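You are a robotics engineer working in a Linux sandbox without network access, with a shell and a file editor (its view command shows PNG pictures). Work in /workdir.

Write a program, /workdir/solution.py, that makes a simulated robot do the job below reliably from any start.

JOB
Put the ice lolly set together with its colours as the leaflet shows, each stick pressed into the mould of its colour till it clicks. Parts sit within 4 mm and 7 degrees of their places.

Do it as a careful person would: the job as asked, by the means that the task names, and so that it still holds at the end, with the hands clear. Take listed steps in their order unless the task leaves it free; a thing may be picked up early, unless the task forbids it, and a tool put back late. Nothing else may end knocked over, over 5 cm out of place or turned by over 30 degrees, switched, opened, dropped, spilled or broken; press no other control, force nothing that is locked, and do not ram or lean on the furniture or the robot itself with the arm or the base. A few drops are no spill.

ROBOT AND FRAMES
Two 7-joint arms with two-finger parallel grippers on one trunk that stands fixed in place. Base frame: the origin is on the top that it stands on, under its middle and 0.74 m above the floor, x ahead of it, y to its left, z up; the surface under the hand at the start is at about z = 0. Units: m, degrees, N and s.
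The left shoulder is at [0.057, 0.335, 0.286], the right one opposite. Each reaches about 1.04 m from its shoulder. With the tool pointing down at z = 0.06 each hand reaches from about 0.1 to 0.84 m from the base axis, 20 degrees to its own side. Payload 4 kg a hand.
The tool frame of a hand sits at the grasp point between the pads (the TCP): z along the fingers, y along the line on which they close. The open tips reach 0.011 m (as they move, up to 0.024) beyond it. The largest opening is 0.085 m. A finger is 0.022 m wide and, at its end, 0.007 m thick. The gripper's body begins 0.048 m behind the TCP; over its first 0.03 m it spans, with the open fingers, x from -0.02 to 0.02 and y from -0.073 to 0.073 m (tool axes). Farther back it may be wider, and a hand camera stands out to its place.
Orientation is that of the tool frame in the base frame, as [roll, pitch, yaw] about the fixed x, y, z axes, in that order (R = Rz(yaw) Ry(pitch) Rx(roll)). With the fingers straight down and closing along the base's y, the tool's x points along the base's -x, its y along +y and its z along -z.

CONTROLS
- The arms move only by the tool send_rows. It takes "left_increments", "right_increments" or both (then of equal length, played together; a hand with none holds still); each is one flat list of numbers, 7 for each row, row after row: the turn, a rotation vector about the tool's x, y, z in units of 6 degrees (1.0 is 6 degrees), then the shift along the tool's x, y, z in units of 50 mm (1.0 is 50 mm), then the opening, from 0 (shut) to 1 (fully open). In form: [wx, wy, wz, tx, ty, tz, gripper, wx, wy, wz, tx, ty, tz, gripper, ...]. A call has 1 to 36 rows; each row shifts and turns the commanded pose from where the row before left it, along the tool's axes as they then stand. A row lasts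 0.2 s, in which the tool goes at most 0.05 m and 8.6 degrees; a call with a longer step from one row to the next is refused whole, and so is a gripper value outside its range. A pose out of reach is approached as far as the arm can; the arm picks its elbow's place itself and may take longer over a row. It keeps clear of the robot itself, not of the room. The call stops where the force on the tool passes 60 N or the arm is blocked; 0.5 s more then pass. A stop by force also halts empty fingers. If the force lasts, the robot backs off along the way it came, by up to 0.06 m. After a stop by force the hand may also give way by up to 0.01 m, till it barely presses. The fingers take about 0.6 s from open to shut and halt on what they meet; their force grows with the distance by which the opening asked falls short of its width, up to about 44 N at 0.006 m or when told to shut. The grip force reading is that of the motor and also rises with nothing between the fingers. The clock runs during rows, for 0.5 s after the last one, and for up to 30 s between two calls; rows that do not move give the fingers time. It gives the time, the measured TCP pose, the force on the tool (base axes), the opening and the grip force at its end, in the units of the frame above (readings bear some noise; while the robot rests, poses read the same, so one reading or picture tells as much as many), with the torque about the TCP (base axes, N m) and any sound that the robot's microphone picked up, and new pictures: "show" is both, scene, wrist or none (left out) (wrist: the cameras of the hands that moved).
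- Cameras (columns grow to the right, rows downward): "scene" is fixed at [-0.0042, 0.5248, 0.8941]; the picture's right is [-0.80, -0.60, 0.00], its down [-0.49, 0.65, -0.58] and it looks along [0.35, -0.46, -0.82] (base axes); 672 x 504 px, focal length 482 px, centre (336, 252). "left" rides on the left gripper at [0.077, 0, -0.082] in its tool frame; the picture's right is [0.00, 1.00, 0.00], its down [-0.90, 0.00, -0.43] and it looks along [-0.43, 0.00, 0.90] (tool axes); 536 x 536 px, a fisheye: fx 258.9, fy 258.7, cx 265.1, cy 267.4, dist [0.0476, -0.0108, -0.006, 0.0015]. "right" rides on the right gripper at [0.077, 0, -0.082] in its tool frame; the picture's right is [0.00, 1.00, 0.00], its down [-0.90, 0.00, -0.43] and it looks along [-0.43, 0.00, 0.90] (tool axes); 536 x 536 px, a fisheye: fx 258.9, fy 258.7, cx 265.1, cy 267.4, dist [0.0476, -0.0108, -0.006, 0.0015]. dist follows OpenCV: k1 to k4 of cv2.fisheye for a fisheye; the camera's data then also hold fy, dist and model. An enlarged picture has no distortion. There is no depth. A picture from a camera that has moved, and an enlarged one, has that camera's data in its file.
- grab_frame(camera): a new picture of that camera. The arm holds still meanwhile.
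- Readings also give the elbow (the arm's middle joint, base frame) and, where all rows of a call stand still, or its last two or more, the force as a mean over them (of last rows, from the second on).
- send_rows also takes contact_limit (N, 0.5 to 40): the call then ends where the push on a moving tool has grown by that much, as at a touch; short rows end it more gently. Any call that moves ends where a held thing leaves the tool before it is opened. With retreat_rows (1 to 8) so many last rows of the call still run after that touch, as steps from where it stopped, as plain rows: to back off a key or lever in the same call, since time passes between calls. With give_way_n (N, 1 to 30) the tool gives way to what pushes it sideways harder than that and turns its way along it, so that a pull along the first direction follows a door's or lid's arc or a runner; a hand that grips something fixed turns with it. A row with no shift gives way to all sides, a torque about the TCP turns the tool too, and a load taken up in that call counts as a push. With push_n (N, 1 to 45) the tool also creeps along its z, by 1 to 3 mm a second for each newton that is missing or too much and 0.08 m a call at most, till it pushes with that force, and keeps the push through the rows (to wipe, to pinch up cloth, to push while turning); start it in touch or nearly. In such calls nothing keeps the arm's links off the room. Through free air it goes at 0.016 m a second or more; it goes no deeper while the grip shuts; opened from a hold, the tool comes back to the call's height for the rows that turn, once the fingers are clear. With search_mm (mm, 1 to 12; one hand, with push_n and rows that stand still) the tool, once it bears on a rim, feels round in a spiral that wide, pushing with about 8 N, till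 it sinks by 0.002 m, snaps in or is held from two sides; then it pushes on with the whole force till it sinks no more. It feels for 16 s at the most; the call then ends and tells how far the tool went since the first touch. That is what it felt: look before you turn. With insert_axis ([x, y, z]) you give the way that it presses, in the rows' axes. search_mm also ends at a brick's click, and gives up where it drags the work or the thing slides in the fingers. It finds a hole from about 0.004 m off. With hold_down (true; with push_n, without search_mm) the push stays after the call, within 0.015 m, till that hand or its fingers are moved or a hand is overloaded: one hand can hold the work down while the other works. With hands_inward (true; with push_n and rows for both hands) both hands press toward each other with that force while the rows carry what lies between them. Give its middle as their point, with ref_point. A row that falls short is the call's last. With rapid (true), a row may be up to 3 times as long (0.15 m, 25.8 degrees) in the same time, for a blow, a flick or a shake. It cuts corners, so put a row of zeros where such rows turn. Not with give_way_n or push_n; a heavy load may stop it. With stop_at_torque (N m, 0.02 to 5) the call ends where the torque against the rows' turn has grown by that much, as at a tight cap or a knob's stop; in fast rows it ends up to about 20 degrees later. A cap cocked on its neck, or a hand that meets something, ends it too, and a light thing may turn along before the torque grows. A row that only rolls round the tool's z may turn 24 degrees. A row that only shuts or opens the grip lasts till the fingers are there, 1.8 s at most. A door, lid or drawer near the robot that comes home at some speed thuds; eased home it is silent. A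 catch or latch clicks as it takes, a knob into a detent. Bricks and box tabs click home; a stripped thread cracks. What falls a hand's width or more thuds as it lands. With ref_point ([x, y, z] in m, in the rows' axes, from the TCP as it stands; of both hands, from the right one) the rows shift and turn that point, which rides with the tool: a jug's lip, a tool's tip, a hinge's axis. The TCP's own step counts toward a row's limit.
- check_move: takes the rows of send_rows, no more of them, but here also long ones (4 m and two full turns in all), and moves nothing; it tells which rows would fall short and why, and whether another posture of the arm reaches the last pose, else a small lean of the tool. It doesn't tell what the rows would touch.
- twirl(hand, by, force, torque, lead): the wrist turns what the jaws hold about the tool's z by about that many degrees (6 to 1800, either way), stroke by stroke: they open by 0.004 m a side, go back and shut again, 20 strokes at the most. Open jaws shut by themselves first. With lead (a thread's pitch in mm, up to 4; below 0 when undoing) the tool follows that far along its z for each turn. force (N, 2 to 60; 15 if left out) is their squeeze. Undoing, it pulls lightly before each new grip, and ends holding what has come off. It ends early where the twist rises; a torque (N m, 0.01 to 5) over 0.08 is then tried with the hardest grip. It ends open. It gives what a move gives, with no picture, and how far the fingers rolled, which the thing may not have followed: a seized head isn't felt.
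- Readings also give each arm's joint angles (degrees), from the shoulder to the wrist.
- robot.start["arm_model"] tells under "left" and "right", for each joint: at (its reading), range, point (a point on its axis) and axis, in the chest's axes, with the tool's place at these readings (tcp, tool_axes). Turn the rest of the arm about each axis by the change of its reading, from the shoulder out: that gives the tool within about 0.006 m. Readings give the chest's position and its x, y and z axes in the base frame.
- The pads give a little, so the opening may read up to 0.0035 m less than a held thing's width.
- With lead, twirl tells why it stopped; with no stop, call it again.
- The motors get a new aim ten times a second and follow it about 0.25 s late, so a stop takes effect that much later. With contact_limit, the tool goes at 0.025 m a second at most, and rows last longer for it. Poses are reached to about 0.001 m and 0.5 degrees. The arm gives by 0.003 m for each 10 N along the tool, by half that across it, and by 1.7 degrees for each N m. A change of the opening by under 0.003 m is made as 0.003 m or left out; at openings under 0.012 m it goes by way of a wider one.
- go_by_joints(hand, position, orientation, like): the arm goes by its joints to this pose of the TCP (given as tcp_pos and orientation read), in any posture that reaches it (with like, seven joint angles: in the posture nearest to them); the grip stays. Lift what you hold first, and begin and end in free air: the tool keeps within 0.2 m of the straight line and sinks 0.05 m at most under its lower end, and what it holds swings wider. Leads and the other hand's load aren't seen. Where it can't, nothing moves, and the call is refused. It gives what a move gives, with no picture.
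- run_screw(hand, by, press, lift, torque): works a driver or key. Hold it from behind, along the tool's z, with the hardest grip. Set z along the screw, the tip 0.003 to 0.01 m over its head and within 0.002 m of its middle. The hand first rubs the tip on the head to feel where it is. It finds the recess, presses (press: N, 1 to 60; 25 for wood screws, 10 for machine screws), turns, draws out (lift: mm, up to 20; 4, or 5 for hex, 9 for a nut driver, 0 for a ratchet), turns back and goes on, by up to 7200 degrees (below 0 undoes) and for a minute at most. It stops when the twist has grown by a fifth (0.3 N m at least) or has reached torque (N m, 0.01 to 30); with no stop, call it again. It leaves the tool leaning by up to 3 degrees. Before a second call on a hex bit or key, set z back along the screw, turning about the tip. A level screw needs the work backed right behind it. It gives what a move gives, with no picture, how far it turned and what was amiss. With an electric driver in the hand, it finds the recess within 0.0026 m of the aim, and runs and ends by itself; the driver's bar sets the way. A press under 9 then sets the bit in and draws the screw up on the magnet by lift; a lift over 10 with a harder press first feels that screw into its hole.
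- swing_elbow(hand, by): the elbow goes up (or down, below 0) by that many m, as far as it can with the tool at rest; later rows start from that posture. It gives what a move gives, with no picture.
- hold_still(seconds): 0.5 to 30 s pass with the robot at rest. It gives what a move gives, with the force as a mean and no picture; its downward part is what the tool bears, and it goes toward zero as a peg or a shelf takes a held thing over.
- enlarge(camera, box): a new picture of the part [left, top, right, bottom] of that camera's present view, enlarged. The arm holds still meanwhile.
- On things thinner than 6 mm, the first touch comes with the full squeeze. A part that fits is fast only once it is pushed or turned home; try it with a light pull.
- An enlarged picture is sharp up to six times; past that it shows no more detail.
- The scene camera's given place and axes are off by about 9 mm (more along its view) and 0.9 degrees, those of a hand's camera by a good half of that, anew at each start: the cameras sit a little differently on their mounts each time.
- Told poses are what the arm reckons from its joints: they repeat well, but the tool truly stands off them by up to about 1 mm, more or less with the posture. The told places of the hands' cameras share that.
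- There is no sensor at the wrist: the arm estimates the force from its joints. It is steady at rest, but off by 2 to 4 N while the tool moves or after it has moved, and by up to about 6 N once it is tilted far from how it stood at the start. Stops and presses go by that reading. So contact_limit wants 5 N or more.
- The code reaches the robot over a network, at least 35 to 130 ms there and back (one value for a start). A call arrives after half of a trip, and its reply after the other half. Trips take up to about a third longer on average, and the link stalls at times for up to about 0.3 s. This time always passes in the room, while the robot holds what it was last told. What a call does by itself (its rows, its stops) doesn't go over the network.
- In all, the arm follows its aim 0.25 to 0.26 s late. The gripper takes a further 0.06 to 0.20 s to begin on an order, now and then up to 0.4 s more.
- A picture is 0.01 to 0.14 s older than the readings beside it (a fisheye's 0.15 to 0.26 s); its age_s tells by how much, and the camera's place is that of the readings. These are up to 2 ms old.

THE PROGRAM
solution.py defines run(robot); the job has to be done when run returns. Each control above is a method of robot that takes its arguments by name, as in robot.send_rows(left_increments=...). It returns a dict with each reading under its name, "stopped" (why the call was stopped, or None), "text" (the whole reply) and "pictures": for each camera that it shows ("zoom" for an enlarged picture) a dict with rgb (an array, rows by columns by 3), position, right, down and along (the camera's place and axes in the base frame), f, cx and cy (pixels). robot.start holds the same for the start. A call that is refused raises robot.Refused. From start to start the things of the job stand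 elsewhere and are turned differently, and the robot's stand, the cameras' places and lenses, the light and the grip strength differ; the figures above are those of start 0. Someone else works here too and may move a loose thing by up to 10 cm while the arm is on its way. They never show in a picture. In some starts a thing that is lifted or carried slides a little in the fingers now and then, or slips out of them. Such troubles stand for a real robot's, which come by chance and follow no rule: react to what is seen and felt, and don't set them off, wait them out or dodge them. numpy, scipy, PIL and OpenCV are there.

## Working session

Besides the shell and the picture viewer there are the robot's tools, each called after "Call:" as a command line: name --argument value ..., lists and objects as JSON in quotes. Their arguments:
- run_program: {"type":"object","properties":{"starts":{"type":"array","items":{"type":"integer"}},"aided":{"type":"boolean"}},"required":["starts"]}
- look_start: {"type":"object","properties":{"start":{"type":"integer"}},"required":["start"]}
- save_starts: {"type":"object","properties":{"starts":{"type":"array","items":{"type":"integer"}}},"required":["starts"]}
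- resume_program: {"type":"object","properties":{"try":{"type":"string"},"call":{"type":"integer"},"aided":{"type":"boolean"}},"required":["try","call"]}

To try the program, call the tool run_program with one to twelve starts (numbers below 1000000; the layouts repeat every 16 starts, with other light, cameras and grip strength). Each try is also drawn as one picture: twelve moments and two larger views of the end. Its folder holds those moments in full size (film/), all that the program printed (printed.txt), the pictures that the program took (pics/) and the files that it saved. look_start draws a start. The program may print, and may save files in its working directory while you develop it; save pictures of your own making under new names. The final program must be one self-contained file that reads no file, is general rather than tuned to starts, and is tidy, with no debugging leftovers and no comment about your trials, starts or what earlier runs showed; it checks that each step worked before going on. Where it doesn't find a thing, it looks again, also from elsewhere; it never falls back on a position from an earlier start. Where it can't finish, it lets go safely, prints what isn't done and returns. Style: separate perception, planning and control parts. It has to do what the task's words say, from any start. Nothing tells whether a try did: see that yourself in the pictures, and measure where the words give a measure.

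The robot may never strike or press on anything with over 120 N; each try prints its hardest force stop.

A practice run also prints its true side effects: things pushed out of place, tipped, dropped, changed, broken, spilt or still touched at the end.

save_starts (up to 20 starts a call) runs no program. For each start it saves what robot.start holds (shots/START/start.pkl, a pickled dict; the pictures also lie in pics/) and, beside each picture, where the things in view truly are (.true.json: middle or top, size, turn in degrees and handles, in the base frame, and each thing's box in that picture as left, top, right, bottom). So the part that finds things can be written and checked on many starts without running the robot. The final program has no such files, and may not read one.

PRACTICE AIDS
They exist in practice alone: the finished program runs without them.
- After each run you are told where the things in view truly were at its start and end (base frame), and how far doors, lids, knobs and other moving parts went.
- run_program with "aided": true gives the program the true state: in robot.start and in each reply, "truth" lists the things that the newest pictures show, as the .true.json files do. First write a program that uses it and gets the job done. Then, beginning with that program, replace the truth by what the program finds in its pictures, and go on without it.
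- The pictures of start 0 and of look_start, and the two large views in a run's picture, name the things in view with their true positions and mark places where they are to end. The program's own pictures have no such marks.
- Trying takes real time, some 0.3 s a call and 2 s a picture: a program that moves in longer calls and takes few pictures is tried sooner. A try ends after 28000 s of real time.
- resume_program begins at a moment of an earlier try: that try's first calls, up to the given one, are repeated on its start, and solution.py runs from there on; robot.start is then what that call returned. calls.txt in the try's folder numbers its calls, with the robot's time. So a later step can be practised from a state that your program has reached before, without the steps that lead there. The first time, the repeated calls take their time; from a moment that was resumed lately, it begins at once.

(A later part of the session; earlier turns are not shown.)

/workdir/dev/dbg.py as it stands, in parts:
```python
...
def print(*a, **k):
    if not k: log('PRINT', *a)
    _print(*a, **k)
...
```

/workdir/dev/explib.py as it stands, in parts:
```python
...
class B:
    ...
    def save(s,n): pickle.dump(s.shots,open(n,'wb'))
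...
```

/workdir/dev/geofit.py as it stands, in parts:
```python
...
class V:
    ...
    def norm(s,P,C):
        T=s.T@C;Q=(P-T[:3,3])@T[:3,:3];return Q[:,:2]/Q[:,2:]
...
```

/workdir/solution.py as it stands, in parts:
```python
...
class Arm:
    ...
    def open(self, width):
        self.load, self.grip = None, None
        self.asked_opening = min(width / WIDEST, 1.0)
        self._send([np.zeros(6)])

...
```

Call:
run_program --starts '[94,95,96,97,98,99,100,101,102,104,106,108]' --aided false

```text
start 94: the program ran to its end; ended at 1077 s after 716 calls; force stops 0; side effects: none; picture: runs/035_start94/film.png
truly, at the start (base frame, m): lolly stand base middle [0.25, 0.122, 0.008], turned -8.0 degrees; stand end middle [0.284, 0.309, 0.028], turned -99.0 degrees; stand end middle [0.472, 0.181, 0.028], turned 147.0 degrees; mould rack middle [0.227, -0.253, 0.014], turned 79.0 degrees; red lolly mould middle [0.493, 0.31, 0.04], turned 47.0 degrees; orange lolly mould middle [0.199, 0.337, 0.04], turned -66.0 degrees; yellow lolly mould middle [0.383, 0.269, 0.04], turned 135.0 degrees; green lolly mould middle [0.298, 0.391, 0.04], turned 20.0 degrees; blue lolly mould middle [0.558, 0.188, 0.04], turned -93.0 degrees; purple lolly mould middle [0.538, 0.413, 0.04], turned -125.0 degrees; red lolly stick middle [0.573, -0.191, 0.018], turned 35.0 degrees; orange lolly stick middle [0.562, -0.123, 0.018], turned 14.0 degrees; yellow lolly stick middle [0.37, -0.059, 0.018], turned 105.0 degrees; green lolly stick middle [0.463, -0.355, 0.018], turned 116.0 degrees; blue lolly stick middle [0.556, -0.303, 0.018], turned 1.0 degrees; purple lolly stick middle [0.469, 0.058, 0.018], turned 137.0 degrees
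truly, at the end (base frame, m): lolly stand base middle [0.249, 0.121, 0.008], turned -7.0 degrees; stand end middle [0.138, 0.136, 0.033], turned -8.0 degrees; stand end middle [0.36, 0.107, 0.033], turned 173.0 degrees; mould rack middle [0.249, 0.122, 0.065], turned 173.0 degrees; red lolly mould middle [0.311, 0.081, 0.045], turned -7.0 degrees; orange lolly mould middle [0.244, 0.089, 0.045], turned -7.0 degrees; yellow lolly mould middle [0.178, 0.097, 0.045], turned 173.0 degrees; green lolly mould middle [0.319, 0.148, 0.045], turned -7.0 degrees; blue lolly mould middle [0.254, 0.156, 0.045], turned 173.0 degrees; purple lolly mould middle [0.187, 0.163, 0.045], turned 173.0 degrees; red lolly stick middle [0.311, 0.081, 0.075], turned 173.0 degrees; orange lolly stick middle [0.244, 0.089, 0.075], turned -8.0 degrees; yellow lolly stick middle [0.178, 0.097, 0.075], turned 173.0 degrees; green lolly stick middle [0.319, 0.148, 0.075], turned 173.0 degrees; blue lolly stick middle [0.254, 0.156, 0.075], turned 173.0 degrees; purple lolly stick middle [0.187, 0.163, 0.075], turned 172.0 degrees
The set is put together.

start 95: the program ran to its end; ended at 1055 s after 678 calls; force stops 0; side effects: none; picture: runs/035_start95/film.png
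truly, at the start (base frame, m): lolly stand base middle [0.181, 0.131, 0.008], turned -75.0 degrees; stand end middle [0.494, -0.042, 0.028], turned -105.0 degrees; stand end middle [0.419, 0.205, 0.028], turned 14.0 degrees; mould rack middle [0.15, -0.13, 0.014], turned -4.0 degrees; red lolly mould middle [0.429, 0.441, 0.04], turned 117.0 degrees; orange lolly mould middle [0.241, 0.335, 0.04], turned -4.0 degrees; yellow lolly mould middle [0.473, 0.081, 0.04], turned 108.0 degrees; green lolly mould middle [0.543, 0.368, 0.04], turned 173.0 degrees; blue lolly mould middle [0.568, 0.072, 0.04], turned -128.0 degrees; purple lolly mould middle [0.515, 0.235, 0.04], turned 8.0 degrees; red lolly stick middle [0.349, -0.31, 0.018], turned -37.0 degrees; orange lolly stick middle [0.265, -0.293, 0.018], turned 2.0 degrees; yellow lolly stick middle [0.331, -0.007, 0.018], turned -17.0 degrees; green lolly stick middle [0.499, -0.133, 0.052], turned -90.0 degrees; blue lolly stick middle [0.624, -0.303, 0.018], turned -106.0 degrees; purple lolly stick middle [0.627, -0.243, 0.018], turned 30.0 degrees
truly, at the end (base frame, m): lolly stand base middle [0.182, 0.131, 0.008], turned -75.0 degrees; stand end middle [0.211, 0.023, 0.033], turned -75.0 degrees; stand end middle [0.153, 0.24, 0.033], turned 105.0 degrees; mould rack middle [0.183, 0.132, 0.065], turned 105.0 degrees; red lolly mould middle [0.197, 0.206, 0.045], turned 105.0 degrees; orange lolly mould middle [0.213, 0.141, 0.045], turned -75.0 degrees; yellow lolly mould middle [0.232, 0.078, 0.045], turned 105.0 degrees; green lolly mould middle [0.135, 0.187, 0.045], turned 105.0 degrees; blue lolly mould middle [0.151, 0.123, 0.045], turned -75.0 degrees; purple lolly mould middle [0.168, 0.06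, 0.045], turned -75.0 degrees; red lolly stick middle [0.197, 0.206, 0.075], turned -74.0 degrees; orange lolly stick middle [0.214, 0.141, 0.075], turned 104.0 degrees; yellow lolly stick middle [0.232, 0.078, 0.075], turned -75.0 degrees; green lolly stick middle [0.135, 0.187, 0.075], turned 105.0 degrees; blue lolly stick middle [0.151, 0.123, 0.075], turned 105.0 degrees; purple lolly stick middle [0.168, 0.06, 0.075], turned 104.0 degrees
Trying again: the rack cannot go in as it is held.
The set is put together.

start 96: the program ran to its end; ended at 1007 s after 703 calls; force stops 0; side effects: none; picture: runs/035_start96/film.png
truly, at the start (base frame, m): lolly stand base middle [0.321, 0.125, 0.008], turned -105.0 degrees; stand end middle [0.471, 0.056, 0.028], turned -3.0 degrees; stand end middle [0.471, 0.185, 0.028], turned 16.0 degrees; mould rack middle [0.32, -0.218, 0.014], turned -92.0 degrees; red lolly mould middle [0.274, 0.368, 0.04], turned -70.0 degrees; orange lolly mould middle [0.383, 0.509, 0.04], turned 22.0 degrees; yellow lolly mould middle [0.289, 0.492, 0.04], turned -119.0 degrees; green lolly mould middle [0.537, 0.265, 0.04], turned -167.0 degrees; blue lolly mould middle [0.467, 0.476, 0.04], turned -29.0 degrees; purple lolly mould middle [0.402, 0.385, 0.04], turned -117.0 degrees; red lolly stick middle [0.585, 0.101, 0.018], turned -147.0 degrees; orange lolly stick middle [0.205, -0.151, 0.018], turned -54.0 degrees; yellow lolly stick middle [0.443, -0.35, 0.018], turned -126.0 degrees; green lolly stick middle [0.504, -0.05, 0.018], turned -124.0 degrees; blue lolly stick middle [0.594, -0.303, 0.018], turned -159.0 degrees; purple lolly stick middle [0.591, -0.151, 0.018], turned 67.0 degrees
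truly, at the end (base frame, m): lolly stand base middle [0.321, 0.125, 0.008], turned -105.0 degrees; stand end middle [0.292, 0.018, 0.033], turned 75.0 degrees; stand end middle [0.35, 0.234, 0.033], turned 75.0 degrees; mould rack middle [0.321, 0.126, 0.065], turned -105.0 degrees; red lolly mould middle [0.371, 0.182, 0.045], turned -105.0 degrees; orange lolly mould middle [0.352, 0.117, 0.045], turned 75.0 degrees; yellow lolly mould middle [0.335, 0.053, 0.045], turned 75.0 degrees; green lolly mould middle [0.306, 0.199, 0.045], turned -106.0 degrees; blue lolly mould middle [0.289, 0.135, 0.045], turned -105.0 degrees; purple lolly mould middle [0.271, 0.07, 0.045], turned -105.0 degrees; red lolly stick middle [0.371, 0.182, 0.075], turned -105.0 degrees; orange lolly stick middle [0.352, 0.117, 0.075], turned 75.0 degrees; yellow lolly stick middle [0.335, 0.053, 0.075], turned 75.0 degrees; green lolly stick middle [0.306, 0.199, 0.075], turned 75.0 degrees; blue lolly stick middle [0.289, 0.135, 0.075], turned 75.0 degrees; purple lolly stick middle [0.271, 0.07, 0.075], turned 75.0 degrees
The set is put together.

start 97: the program ran to its end; ended at 1277 s after 833 calls; force stops 0; side effects: none; picture: runs/035_start97/film.png
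truly, at the start (base frame, m): lolly stand base middle [0.36, 0.243, 0.008], turned -4.0 degrees; stand end middle [0.315, 0.374, 0.028], turned -58.0 degrees; stand end middle [0.497, 0.096, 0.028], turned 53.0 degrees; mould rack middle [0.154, -0.061, 0.014], turned -84.0 degrees; red lolly mould middle [0.577, 0.553, 0.04], turned -163.0 degrees; orange lolly mould middle [0.455, 0.522, 0.04], turned 113.0 degrees; yellow lolly mould middle [0.194, 0.472, 0.04], turned 112.0 degrees; green lolly mould middle [0.325, 0.505, 0.04], turned -53.0 degrees; blue lolly mould middle [0.54, 0.342, 0.04], turned 5.0 degrees; purple lolly mould middle [0.354, 0.566, 0.04], turned 12.0 degrees; red lolly stick middle [0.326, 0.101, 0.018], turned 61.0 degrees; orange lolly stick middle [0.278, -0.205, 0.018], turned -176.0 degrees; yellow lolly stick middle [0.463, 0.029, 0.018], turned 114.0 degrees; green lolly stick middle [0.305, 0.003, 0.018], turned -179.0 degrees; blue lolly stick middle [0.585, -0.16, 0.018], turned 102.0 degrees; purple lolly stick middle [0.358, -0.14, 0.018], turned 174.0 degrees
truly, at the end (base frame, m): lolly stand base middle [0.361, 0.243, 0.008], turned -4.0 degrees; mould rack middle [0.363, 0.244, 0.065], turned -4.0 degrees; orange lolly mould middle [0.359, 0.211, 0.045], turned -4.0 degrees; blue lolly mould middle [0.366, 0.277, 0.045], turned -4.0 degrees; purple lolly mould middle [0.298, 0.281, 0.045], turned -4.0 degrees; blue lolly stick middle [0.366, 0.277, 0.075], turned 176.0 degrees; purple lolly stick middle [0.298, 0.281, 0.075], turned 176.0 degrees
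Trying again: the second end is not where it was.
Trying again: it is unclear how the yellow mould sits in the left hand.
Trying again: it is unclear how the yellow mould sits in the left hand.
Trying again: it is unclear how the yellow mould sits in the left hand.
The set is put together.

start 98: the program ran to its end; ended at 1106 s after 741 calls; force stops 0; side effects: none; picture: runs/035_start98/film.png
truly, at the start (base frame, m): lolly stand base middle [0.311, 0.02, 0.008], turned -90.0 degrees; stand end middle [0.339, 0.327, 0.028], turned 132.0 degrees; stand end middle [0.537, 0.043, 0.028], turned 52.0 degrees; mould rack middle [0.254, -0.257, 0.014], turned 18.0 degrees; red lolly mould middle [0.156, 0.092, 0.04], turned 117.0 degrees; orange lolly mould middle [0.424, 0.367, 0.04], turned -5.0 degrees; yellow lolly mould middle [0.462, 0.091, 0.04], turned 99.0 degrees; green lolly mould middle [0.556, 0.15, 0.04], turned 142.0 degrees; blue lolly mould middle [0.59, -0.068, 0.04], turned -89.0 degrees; purple lolly mould middle [0.453, 0.313, 0.04], turned 81.0 degrees; red lolly stick middle [0.571, -0.278, 0.018], turned 130.0 degrees; orange lolly stick middle [0.593, -0.385, 0.018], turned -41.0 degrees; yellow lolly stick middle [0.58, -0.163, 0.018], turned -166.0 degrees; green lolly stick middle [0.437, -0.06, 0.018], turned -139.0 degrees; blue lolly stick middle [0.394, -0.407, 0.018], turned 124.0 degrees; purple lolly stick middle [0.441, -0.255, 0.052], turned -90.0 degrees
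truly, at the end (base frame, m): lolly stand base middle [0.311, 0.021, 0.008], turned -90.0 degrees; stand end middle [0.312, 0.133, 0.033], turned 90.0 degrees; stand end middle [0.312, -0.091, 0.033], turned 91.0 degrees; mould rack middle [0.312, 0.021, 0.065], turned 90.0 degrees; red lolly mould middle [0.345, 0.087, 0.045], turned 90.0 degrees; orange lolly mould middle [0.346, 0.02, 0.045], turned -90.0 degrees; yellow lolly mould middle [0.344, -0.045, 0.045], turned 90.0 degrees; blue lolly mould middle [0.279, 0.02, 0.045], turned -90.0 degrees; purple lolly mould middle [0.279, -0.044, 0.045], turned 90.0 degrees; red lolly stick middle [0.345, 0.087, 0.075], turned 90.0 degrees; orange lolly stick middle [0.346, 0.02, 0.075], turned 90.0 degrees; yellow lolly stick middle [0.344, -0.045, 0.075], turned 90.0 degrees; green lolly stick middle [0.278, 0.088, 0.075], turned 90.0 degrees; blue lolly stick middle [0.279, 0.02, 0.075], turned -90.0 degrees; purple lolly stick middle [0.279, -0.044, 0.075], turned -91.0 degrees
Looking everything over: the rack slipped out of the left hand.
The set is put together.

start 99: the program ran to its end; ended at 1031 s after 684 calls; force stops 0; side effects: none; picture: runs/035_start99/film.png
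truly, at the start (base frame, m): lolly stand base middle [0.319, 0.091, 0.008], turned -85.0 degrees; stand end middle [0.468, 0.206, 0.028], turned 122.0 degrees; stand end middle [0.47, 0.092, 0.028], turned 148.0 degrees; mould rack middle [0.266, -0.225, 0.014], turned 72.0 degrees; red lolly mould middle [0.249, 0.349, 0.04], turned -112.0 degrees; orange lolly mould middle [0.461, 0.354, 0.04], turned 180.0 degrees; yellow lolly mould middle [0.473, -0.006, 0.04], turned -30.0 degrees; green lolly mould middle [0.528, 0.394, 0.04], turned 22.0 degrees; blue lolly mould middle [0.367, 0.305, 0.04], turned -3.0 degrees; purple lolly mould middle [0.399, 0.42, 0.04], turned 45.0 degrees; red lolly stick middle [0.418, -0.374, 0.018], turned -166.0 degrees; orange lolly stick middle [0.57, -0.085, 0.018], turned 174.0 degrees; yellow lolly stick middle [0.701, -0.214, 0.018], turned -90.0 degrees; green lolly stick middle [0.571, -0.227, 0.018], turned -20.0 degrees; blue lolly stick middle [0.531, -0.34, 0.018], turned 78.0 degrees; purple lolly stick middle [0.573, 0.151, 0.018], turned -151.0 degrees
truly, at the end (base frame, m): lolly stand base middle [0.319, 0.092, 0.008], turned -85.0 degrees; stand end middle [0.309, 0.203, 0.033], turned 95.0 degrees; stand end middle [0.329, -0.02, 0.033], turned 95.0 degrees; mould rack middle [0.319, 0.091, 0.065], turned 95.0 degrees; red lolly mould middle [0.346, 0.159, 0.045], turned -85.0 degrees; orange lolly mould middle [0.353, 0.093, 0.045], turned 95.0 degrees; yellow lolly mould middle [0.358, 0.027, 0.045], turned -85.0 degrees; green lolly mould middle [0.281, 0.153, 0.045], turned -85.0 degrees; blue lolly mould middle [0.287, 0.088, 0.045], turned -85.0 degrees; purple lolly mould middle [0.293, 0.024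, 0.045], turned -85.0 degrees; red lolly stick middle [0.346, 0.159, 0.075], turned 95.0 degrees; orange lolly stick middle [0.353, 0.093, 0.075], turned 95.0 degrees; yellow lolly stick middle [0.358, 0.028, 0.075], turned 95.0 degrees; green lolly stick middle [0.281, 0.153, 0.075], turned 95.0 degrees; blue lolly stick middle [0.287, 0.088, 0.075], turned 95.0 degrees; purple lolly stick middle [0.293, 0.024, 0.075], turned -85.0 degrees
The set is put together.

start 100: the program ran to its end; ended at 1031 s after 689 calls; force stops 0; side effects: none; picture: runs/035_start100/film.png
truly, at the start (base frame, m): lolly stand base middle [0.303, -0.083, 0.008], turned 177.0 degrees; stand end middle [0.494, 0.221, 0.028], turned -85.0 degrees; stand end middle [0.35, 0.191, 0.028], turned -37.0 degrees; mould rack middle [0.674, -0.126, 0.014], turned -115.0 degrees; red lolly mould middle [0.11, 0.056, 0.04], turned 169.0 degrees; orange lolly mould middle [0.086, 0.141, 0.04], turned 128.0 degrees; yellow lolly mould middle [0.235, 0.224, 0.04], turned 151.0 degrees; green lolly mould middle [0.193, 0.045, 0.04], turned -37.0 degrees; blue lolly mould middle [0.295, 0.106, 0.04], turned -175.0 degrees; purple lolly mould middle [0.047, 0.223, 0.04], turned -164.0 degrees; red lolly stick middle [0.664, 0.259, 0.018], turned 63.0 degrees; orange lolly stick middle [0.803, 0.083, 0.018], turned 170.0 degrees; yellow lolly stick middle [0.817, 0.146, 0.018], turned -135.0 degrees; green lolly stick middle [0.583, 0.149, 0.052], turned 0.0 degrees; blue lolly stick middle [0.431, 0.113, 0.018], turned -176.0 degrees; purple lolly stick middle [0.772, 0.244, 0.018], turned -49.0 degrees
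truly, at the end (base frame, m): lolly stand base middle [0.304, -0.083, 0.008], turned 177.0 degrees; stand end middle [0.416, -0.089, 0.033], turned 177.0 degrees; stand end middle [0.192, -0.079, 0.033], turned 177.0 degrees; mould rack middle [0.305, -0.085, 0.065], turned 177.0 degrees; red lolly mould middle [0.241, -0.049, 0.045], turned 177.0 degrees; orange lolly mould middle [0.307, -0.051, 0.045], turned 177.0 degrees; yellow lolly mould middle [0.374, -0.054, 0.045], turned 177.0 degrees; green lolly mould middle [0.238, -0.116, 0.045], turned -3.0 degrees; blue lolly mould middle [0.304, -0.118, 0.045], turned 177.0 degrees; purple lolly mould middle [0.371, -0.121, 0.045], turned -3.0 degrees; red lolly stick middle [0.241, -0.049, 0.075], turned 178.0 degrees; orange lolly stick middle [0.307, -0.051, 0.075], turned -1.0 degrees; yellow lolly stick middle [0.373, -0.054, 0.075], turned 178.0 degrees; green lolly stick middle [0.238, -0.116, 0.075], turned -2.0 degrees; blue lolly stick middle [0.304, -0.118, 0.075], turned 177.0 degrees; purple lolly stick middle [0.37, -0.121, 0.075], turned -2.0 degrees
Looking everything over: the purple stick slipped out of the left hand.
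The set is put together.

start 101: the program ran to its end; ended at 1221 s after 748 calls; force stops 0; side effects: none; picture: runs/035_start101/film.png
truly, at the start (base frame, m): lolly stand base middle [0.299, 0.196, 0.008], turned 6.0 degrees; stand end middle [0.49, 0.185, 0.028], turned 166.0 degrees; stand end middle [0.551, 0.32, 0.028], turned 55.0 degrees; mould rack middle [0.18, -0.106, 0.014], turned 121.0 degrees; red lolly mould middle [0.44, 0.472, 0.04], turned -164.0 degrees; orange lolly mould middle [0.277, 0.357, 0.04], turned 80.0 degrees; yellow lolly mould middle [0.383, 0.313, 0.04], turned 14.0 degrees; green lolly mould middle [0.465, 0.588, 0.04], turned -5.0 degrees; blue lolly mould middle [0.376, 0.406, 0.04], turned -26.0 degrees; purple lolly mould middle [0.563, 0.201, 0.04], turned -142.0 degrees; red lolly stick middle [0.519, -0.233, 0.018], turned -33.0 degrees; orange lolly stick middle [0.533, 0.064, 0.018], turned -74.0 degrees; yellow lolly stick middle [0.401, 0.061, 0.018], turned -147.0 degrees; green lolly stick middle [0.405, -0.043, 0.05], turned -91.0 degrees; blue lolly stick middle [0.615, -0.06, 0.018], turned 106.0 degrees; purple lolly stick middle [0.441, -0.105, 0.052], turned -90.0 degrees
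truly, at the end (base frame, m): lolly stand base middle [0.3, 0.197, 0.008], turned 6.0 degrees; stand end middle [0.189, 0.186, 0.033], turned -174.0 degrees; stand end middle [0.411, 0.209, 0.033], turned 6.0 degrees; mould rack middle [0.301, 0.198, 0.065], turned -174.0 degrees; red lolly mould middle [0.37, 0.172, 0.045], turned -174.0 degrees; orange lolly mould middle [0.305, 0.165, 0.045], turned 6.0 degrees; yellow lolly mould middle [0.24, 0.158, 0.045], turned 6.0 degrees; green lolly mould middle [0.364, 0.237, 0.045], turned -174.0 degrees; blue lolly mould middle [0.297, 0.231, 0.045], turned 6.0 degrees; purple lolly mould middle [0.231, 0.224, 0.045], turned 6.0 degrees; red lolly stick middle [0.37, 0.172, 0.075], turned -174.0 degrees; orange lolly stick middle [0.305, 0.165, 0.075], turned -173.0 degrees; yellow lolly stick middle [0.24, 0.158, 0.075], turned -174.0 degrees; green lolly stick middle [0.364, 0.237, 0.075], turned 6.0 degrees; blue lolly stick middle [0.297, 0.231, 0.075], turned -174.0 degrees; purple lolly stick middle [0.231, 0.224, 0.075], turned 6.0 degrees
Trying again: the red stick has shifted in the right hand.
The set is put together.

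start 102: the program ran to its end; ended at 1187 s after 716 calls; force stops 0; side effects: none; picture: runs/035_start102/film.png
truly, at the start (base frame, m): lolly stand base middle [0.399, -0.055, 0.008], turned 91.0 degrees; stand end middle [0.142, -0.027, 0.028], turned 33.0 degrees; stand end middle [0.231, -0.112, 0.028], turned -144.0 degrees; mould rack middle [0.569, -0.156, 0.014], turned -74.0 degrees; red lolly mould middle [0.184, 0.166, 0.04], turned 135.0 degrees; orange lolly mould middle [0.244, 0.039, 0.04], turned 94.0 degrees; yellow lolly mould middle [0.366, 0.188, 0.04], turned -128.0 degrees; green lolly mould middle [0.048, 0.15, 0.04], turned -166.0 degrees; blue lolly mould middle [0.186, 0.066, 0.04], turned 0.0 degrees; purple lolly mould middle [0.015, 0.206, 0.04], turned 166.0 degrees; red lolly stick middle [0.624, 0.228, 0.018], turned 84.0 degrees; orange lolly stick middle [0.691, 0.339, 0.018], turned -159.0 degrees; yellow lolly stick middle [0.34, 0.009, 0.023], turned 101.0 degrees; green lolly stick middle [0.468, 0.148, 0.018], turned -63.0 degrees; blue lolly stick middle [0.787, -0.146, 0.018], turned 115.0 degrees; purple lolly stick middle [0.799, 0.161, 0.018], turned -8.0 degrees
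truly, at the end (base frame, m): lolly stand base middle [0.399, -0.055, 0.008], turned 91.0 degrees; stand end middle [0.398, 0.057, 0.033], turned 91.0 degrees; stand end middle [0.402, -0.166, 0.033], turned -89.0 degrees; mould rack middle [0.4, -0.054, 0.065], turned -89.0 degrees; red lolly mould middle [0.432, 0.013, 0.045], turned 91.0 degrees; orange lolly mould middle [0.432, -0.054, 0.045], turned 91.0 degrees; yellow lolly mould middle [0.435, -0.119, 0.045], turned 91.0 degrees; green lolly mould middle [0.366, 0.01, 0.045], turned 91.0 degrees; blue lolly mould middle [0.367, -0.055, 0.045], turned -90.0 degrees; purple lolly mould middle [0.369, -0.12, 0.045], turned -89.0 degrees; red lolly stick middle [0.432, 0.013, 0.075], turned 91.0 degrees; orange lolly stick middle [0.432, -0.054, 0.075], turned 92.0 degrees; yellow lolly stick middle [0.435, -0.119, 0.075], turned 90.0 degrees; green lolly stick middle [0.366, 0.01, 0.075], turned 91.0 degrees; blue lolly stick middle [0.367, -0.055, 0.075], turned 92.0 degrees; purple lolly stick middle [0.369, -0.12, 0.075], turned 91.0 degrees
The set is put together.

start 104: the program ran to its end; ended at 1134 s after 705 calls; force stops 0; side effects: none; picture: runs/035_start104/film.png
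truly, at the start (base frame, m): lolly stand base middle [0.278, -0.23, 0.008], turned -176.0 degrees; stand end middle [0.345, -0.058, 0.028], turned 4.0 degrees; stand end middle [0.336, -0.366, 0.028], turned 154.0 degrees; mould rack middle [0.238, -0.574, 0.014], turned -8.0 degrees; red lolly mould middle [0.521, -0.025, 0.04], turned -167.0 degrees; orange lolly mould middle [0.265, -0.062, 0.04], turned -149.0 degrees; yellow lolly mould middle [0.58, 0.118, 0.04], turned 61.0 degrees; green lolly mould middle [0.455, 0.137, 0.04], turned -25.0 degrees; blue lolly mould middle [0.497, -0.097, 0.04], turned 106.0 degrees; purple lolly mould middle [0.334, 0.081, 0.04], turned -6.0 degrees; red lolly stick middle [0.551, -0.673, 0.016], turned 48.0 degrees; orange lolly stick middle [0.651, -0.578, 0.018], turned -168.0 degrees; yellow lolly stick middle [0.587, -0.319, 0.018], turned -41.0 degrees; green lolly stick middle [0.491, -0.231, 0.018], turned 18.0 degrees; blue lolly stick middle [0.578, -0.456, 0.018], turned -103.0 degrees; purple lolly stick middle [0.472, -0.356, 0.018], turned -92.0 degrees
truly, at the end (base frame, m): lolly stand base middle [0.278, -0.231, 0.008], turned -177.0 degrees; stand end middle [0.39, -0.225, 0.033], turned -176.0 degrees; stand end middle [0.167, -0.237, 0.033], turned -177.0 degrees; mould rack middle [0.278, -0.231, 0.065], turned 3.0 degrees; red lolly mould middle [0.345, -0.26, 0.045], turned -176.0 degrees; orange lolly mould middle [0.279, -0.264, 0.045], turned -177.0 degrees; yellow lolly mould middle [0.215, -0.268, 0.045], turned 3.0 degrees; green lolly mould middle [0.341, -0.194, 0.045], turned 3.0 degrees; blue lolly mould middle [0.277, -0.198, 0.045], turned -177.0 degrees; purple lolly mould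 middle [0.209, -0.201, 0.045], turned 3.0 degrees; red lolly stick middle [0.345, -0.26, 0.075], turned 3.0 degrees; orange lolly stick middle [0.279, -0.264, 0.075], turned 3.0 degrees; yellow lolly stick middle [0.215, -0.268, 0.075], turned 3.0 degrees; green lolly stick middle [0.341, -0.194, 0.075], turned 4.0 degrees; blue lolly stick middle [0.277, -0.198, 0.075], turned 3.0 degrees; purple lolly stick middle [0.209, -0.201, 0.075], turned 4.0 degrees
Looking everything over: the yellow mould slipped out of the left hand.
The set is put together.

start 106: the program ran to its end; ended at 1159 s after 756 calls; force stops 0; side effects: none; picture: runs/035_start106/film.png
truly, at the start (base frame, m): lolly stand base middle [0.228, 0.18, 0.008], turned -98.0 degrees; stand end middle [0.459, 0.366, 0.028], turned 145.0 degrees; stand end middle [0.343, 0.084, 0.028], turned 7.0 degrees; mould rack middle [0.195, -0.133, 0.014], turned 120.0 degrees; red lolly mould middle [0.365, 0.527, 0.04], turned 68.0 degrees; orange lolly mould middle [0.476, 0.543, 0.04], turned 175.0 degrees; yellow lolly mould middle [0.358, 0.243, 0.04], turned 102.0 degrees; green lolly mould middle [0.523, 0.462, 0.04], turned -19.0 degrees; blue lolly mould middle [0.565, 0.275, 0.04], turned 71.0 degrees; purple lolly mould middle [0.482, 0.218, 0.04], turned 104.0 degrees; red lolly stick middle [0.562, -0.073, 0.018], turned 159.0 degrees; orange lolly stick middle [0.405, -0.23, 0.018], turned -117.0 degrees; yellow lolly stick middle [0.508, -0.242, 0.018], turned 130.0 degrees; green lolly stick middle [0.425, 0.048, 0.018], turned 7.0 degrees; blue lolly stick middle [0.545, 0.067, 0.018], turned 74.0 degrees; purple lolly stick middle [0.663, -0.157, 0.018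], turned 95.0 degrees
truly, at the end (base frame, m): lolly stand base middle [0.229, 0.18, 0.008], turned -98.0 degrees; stand end middle [0.245, 0.291, 0.033], turned 81.0 degrees; stand end middle [0.213, 0.069, 0.033], turned 82.0 degrees; mould rack middle [0.229, 0.18, 0.065], turned 81.0 degrees; red lolly mould middle [0.271, 0.24, 0.045], turned 81.0 degrees; orange lolly mould middle [0.262, 0.175, 0.045], turned 81.0 degrees; yellow lolly mould middle [0.253, 0.109, 0.045], turned 81.0 degrees; green lolly mould middle [0.207, 0.251, 0.045], turned -99.0 degrees; blue lolly mould middle [0.197, 0.185, 0.045], turned 81.0 degrees; purple lolly mould middle [0.187, 0.119, 0.045], turned 81.0 degrees; red lolly stick middle [0.271, 0.24, 0.075], turned 80.0 degrees; orange lolly stick middle [0.262, 0.175, 0.075], turned 81.0 degrees; yellow lolly stick middle [0.253, 0.109, 0.075], turned 81.0 degrees; green lolly stick middle [0.207, 0.251, 0.075], turned 82.0 degrees; blue lolly stick middle [0.197, 0.185, 0.075], turned -98.0 degrees; purple lolly stick middle [0.187, 0.119, 0.075], turned 81.0 degrees
The set is put together.

start 108: the program ran to its end; ended at 1192 s after 769 calls; force stops 0; side effects: none; picture: runs/035_start108/film.png
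truly, at the start (base frame, m): lolly stand base middle [0.364, -0.109, 0.008], turned 128.0 degrees; stand end middle [0.169, 0.244, 0.028], turned -65.0 degrees; stand end middle [0.148, 0.094, 0.028], turned 175.0 degrees; mould rack middle [0.668, -0.148, 0.014], turned -113.0 degrees; red lolly mould middle [0.096, -0.068, 0.04], turned -143.0 degrees; orange lolly mould middle [-0.035, 0.187, 0.04], turned 96.0 degrees; yellow lolly mould middle [0.4, 0.071, 0.04], turned -174.0 degrees; green lolly mould middle [0.088, 0.104, 0.04], turned -138.0 degrees; blue lolly mould middle [0.044, 0.214, 0.04], turned -170.0 degrees; purple lolly mould middle [0.19, -0.049, 0.04], turned 121.0 degrees; red lolly stick middle [0.793, 0.077, 0.018], turned -37.0 degrees; orange lolly stick middle [0.612, 0.234, 0.018], turned -104.0 degrees; yellow lolly stick middle [0.334, 0.211, 0.018], turned -142.0 degrees; green lolly stick middle [0.736, 0.304, 0.018], turned -178.0 degrees; blue lolly stick middle [0.487, 0.175, 0.018], turned -146.0 degrees; purple lolly stick middle [0.567, 0.04, 0.018], turned -96.0 degrees
truly, at the end (base frame, m): lolly stand base middle [0.363, -0.109, 0.008], turned 128.0 degrees; stand end middle [0.294, -0.021, 0.033], turned -52.0 degrees; stand end middle [0.432, -0.197, 0.033], turned -52.0 degrees; mould rack middle [0.363, -0.11, 0.065], turned -52.0 degrees; red lolly mould middle [0.349, -0.037, 0.045], turned 128.0 degrees; orange lolly mould middle [0.389, -0.09, 0.045], turned -52.0 degrees; yellow lolly mould middle [0.43, -0.141, 0.045], turned 128.0 degrees; green lolly mould middle [0.295, -0.079, 0.045], turned 128.0 degrees; blue lolly mould middle [0.338, -0.129, 0.045], turned -52.0 degrees; purple lolly mould middle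 [0.378, -0.183, 0.045], turned 128.0 degrees; red lolly stick middle [0.349, -0.037, 0.075], turned 128.0 degrees; orange lolly stick middle [0.389, -0.09, 0.075], turned 128.0 degrees; yellow lolly stick middle [0.43, -0.141, 0.075], turned 128.0 degrees; green lolly stick middle [0.295, -0.079, 0.075], turned 129.0 degrees; blue lolly stick middle [0.338, -0.129, 0.075], turned 128.0 degrees; purple lolly stick middle [0.378, -0.183, 0.075], turned 128.0 degrees
The set is put together.
```

```bash
cd /workdir && python - <<'E'
import glob,os
from PIL import Image, ImageDraw
tiles=[]
for r in ('035_start97','035_start98'):
    fs=sorted(glob.glob(f'runs/{r}/pics/*.png'),key=lambda f:int(os.path.basename(f).split('_')[0]))
    for f in fs[-3:]:
        im=Image.open(f).convert('RGB').resize((536,536));ImageDraw.Draw(im).text((4,4),r[-2:]+' '+os.path.basename(f),fill='yellow');tiles.append(im)
W=Image.new('RGB',(536*3,536*2))
for i,t in enumerate(tiles): W.paste(t,(536*(i%3),536*(i//3)))
W.save('/tmp/ends.png')
tiles=[]
for s in (94,95,96,97,98,99,100,101,102,104,106,108):
    fs=sorted(glob.glob(f'runs/035_start{s}/film/*.png'))
    for f in (fs[0],fs[-1]):
        im=Image.open(f).convert('RGB').resize((400,300));ImageDraw.Draw(im).text((4,4),f'{s} '+os.path.basename(f),fill='red');tiles.append(im)
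W=Image.new('RGB',(400*4,300*6))
for i,t in enumerate(tiles): W.paste(t,(400*(i%4),300*(i//4)))
W.save('/tmp/firstlast.png')
E
cat > /tmp/meas2.py <<'E'
import numpy as np
D={
94:"249 121 8 -7|138 136 33 -8;360 107 33 173|249 122 65 173|311 81 45 -7;244 89 45 -7;178 97 45 173;319 148 45 -7;254 156 45 173;187 163 45 173|311 81 75 173;244 89 75 -8;178 97 75 173;319 148 75 173;254 156 75 173;187 163 75 172",
95:"182 131 8 -75|211 23 33 -75;153 240 33 105|183 132 65 105|197 206 45 105;213 141 45 -75;232 78 45 105;135 187 45 105;151 123 45 -75;168 60 45 -75|197 206 75 -74;214 141 75 104;232 78 75 -75;135 187 75 105;151 123 75 105;168 60 75 104",
96:"321 125 8 -105|292 18 33 75;350 234 33 75|321 126 65 -105|371 182 45 -105;352 117 45 75;335 53 45 75;306 199 45 -106;289 135 45 -105;271 70 45 -105|371 182 75 -105;352 117 75 75;335 53 75 75;306 199 75 75;289 135 75 75;271 70 75 75",
97:"361 243 8 -4|nan nan nan nan|363 244 65 -4|nan nan nan nan;359 211 45 -4;nan nan nan nan;nan nan nan nan;366 277 45 -4;298 281 45 -4|nan nan nan nan;nan nan nan nan;nan nan nan nan;nan nan nan nan;366 277 75 176;298 281 75 176",
98:"311 21 8 -90|312 133 33 90;312 -91 33 91|312 21 65 90|345 87 45 90;346 20 45 -90;344 -45 45 90;nan nan nan nan;279 20 45 -90;279 -44 45 90|345 87 75 90;346 20 75 90;344 -45 75 90;278 88 75 90;279 20 75 -90;279 -44 75 -91",
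99:"319 92 8 -85|309 203 33 95;329 -20 33 95|319 91 65 95|346 159 45 -85;353 93 45 95;358 27 45 -85;281 153 45 -85;287 88 45 -85;293 24 45 -85|346 159 75 95;353 93 75 95;358 28 75 95;281 153 75 95;287 88 75 95;293 24 75 -85",
100:"304 -83 8 177|416 -89 33 177;192 -79 33 177|305 -85 65 177|241 -49 45 177;307 -51 45 177;374 -54 45 177;238 -116 45 -3;304 -118 45 177;371 -121 45 -3|241 -49 75 178;307 -51 75 -1;373 -54 75 178;238 -116 75 -2;304 -118 75 177;370 -121 75 -2",
101:"300 197 8 6|189 186 33 -174;411 209 33 6|301 198 65 -174|370 172 45 -174;305 165 45 6;240 158 45 6;364 237 45 -174;297 231 45 6;231 224 45 6|370 172 75 -174;305 165 75 -173;240 158 75 -174;364 237 75 6;297 231 75 -174;231 224 75 6",
102:"399 -55 8 91|398 57 33 91;402 -166 33 -89|400 -54 65 -89|432 13 45 91;432 -54 45 91;435 -119 45 91;366 10 45 91;367 -55 45 -90;369 -120 45 -89|432 13 75 91;432 -54 75 92;435 -119 75 90;366 10 75 91;367 -55 75 92;369 -120 75 91",
104:"278 -231 8 -177|390 -225 33 -176;167 -237 33 -177|278 -231 65 3|345 -260 45 -176;279 -264 45 -177;215 -268 45 3;341 -194 45 3;277 -198 45 -177;209 -201 45 3|345 -260 75 3;279 -264 75 3;215 -268 75 3;341 -194 75 4;277 -198 75 3;209 -201 75 4",
106:"229 180 8 -98|245 291 33 81;213 69 33 82|229 180 65 81|271 240 45 81;262 175 45 81;253 109 45 81;207 251 45 -99;197 185 45 81;187 119 45 81|271 240 75 80;262 175 75 81;253 109 75 81;207 251 75 82;197 185 75 -98;187 119 75 81",
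108:"363 -109 8 128|294 -21 33 -52;432 -197 33 -52|363 -110 65 -52|349 -37 45 128;389 -90 45 -52;430 -141 45 128;295 -79 45 128;338 -129 45 -52;378 -183 45 128|349 -37 75 128;389 -90 75 128;430 -141 75 128;295 -79 75 129;338 -129 75 128;378 -183 75 128"}
slots=np.array([(-66,33),(0,33),(66,33),(-66,-33),(0,-33),(66,-33)],float)
for s,t in D.items():
    b,e,r,m,k=[np.array([[float(x) for x in p.split()] for p in g.split(';')]) for g in t.split('|')]
    best=None
    for flip in (0,180):
        a=np.radians(b[0,3]+flip);R=np.array([[np.cos(a),-np.sin(a)],[np.sin(a),np.cos(a)]])
        loc=lambda p:(p[:,:2]-b[0,:2])@R
        errs=[np.hypot(np.linalg.norm(np.abs(loc(e))-(112,0),axis=1),e[:,2]-33),np.hypot(np.linalg.norm(loc(r),axis=1),r[:,2]-65),
              np.hypot(np.linalg.norm(loc(m)-slots,axis=1),m[:,2]-45),np.hypot(np.linalg.norm(loc(k)-slots,axis=1),k[:,2]-75)]
        w=[np.nan_to_num(x).max() for x in errs]
        if best is None or max(w)<max(best): best=w
    ang=np.nanmax([abs((p[3]-b[0,3]+90)%180-90) for g in (e,r,m,k) for p in g])
    print(s,'worst mm (listed parts): ends %.1f rack %.1f moulds %.1f sticks %.1f'%tuple(best),' worst turn',ang)
E
python /tmp/meas2.py; cmp solution.py runs/035_start97/solution.py && echo same; cp solution.py bak/solution_035.py
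```

```text
94 worst mm (listed parts): ends 1.4 rack 1.0 moulds 2.4 sticks 2.4  worst turn 1.0
95 worst mm (listed parts): ends 0.8 rack 1.4 moulds 2.7 sticks 2.7  worst turn 1.0
96 worst mm (listed parts): ends 1.2 rack 1.0 moulds 2.1 sticks 2.1  worst turn 1.0
97 worst mm (listed parts): ends 0.0 rack 2.2 moulds 2.9 sticks 2.9  worst turn 0.0
98 worst mm (listed parts): ends 1.0 rack 1.0 moulds 2.2 sticks 2.2  worst turn 1.0
99 worst mm (listed parts): ends 0.6 rack 1.0 moulds 2.2 sticks 2.2  worst turn 0.0
100 worst mm (listed parts): ends 1.9 rack 2.2 moulds 3.9 sticks 3.9  worst turn 2.0
101 worst mm (listed parts): ends 0.8 rack 1.4 moulds 2.3 sticks 2.3  worst turn 1.0
102 worst mm (listed parts): ends 1.4 rack 1.4 moulds 2.4 sticks 2.4  worst turn 1.0
104 worst mm (listed parts): ends 0.9 rack 0.0 moulds 1.5 sticks 1.5  worst turn 1.0
106 worst mm (listed parts): ends 0.4 rack 0.0 moulds 1.8 sticks 1.8  worst turn 2.0
108 worst mm (listed parts): ends 0.3 rack 1.0 moulds 2.2 sticks 2.2  worst turn 1.0
same
```

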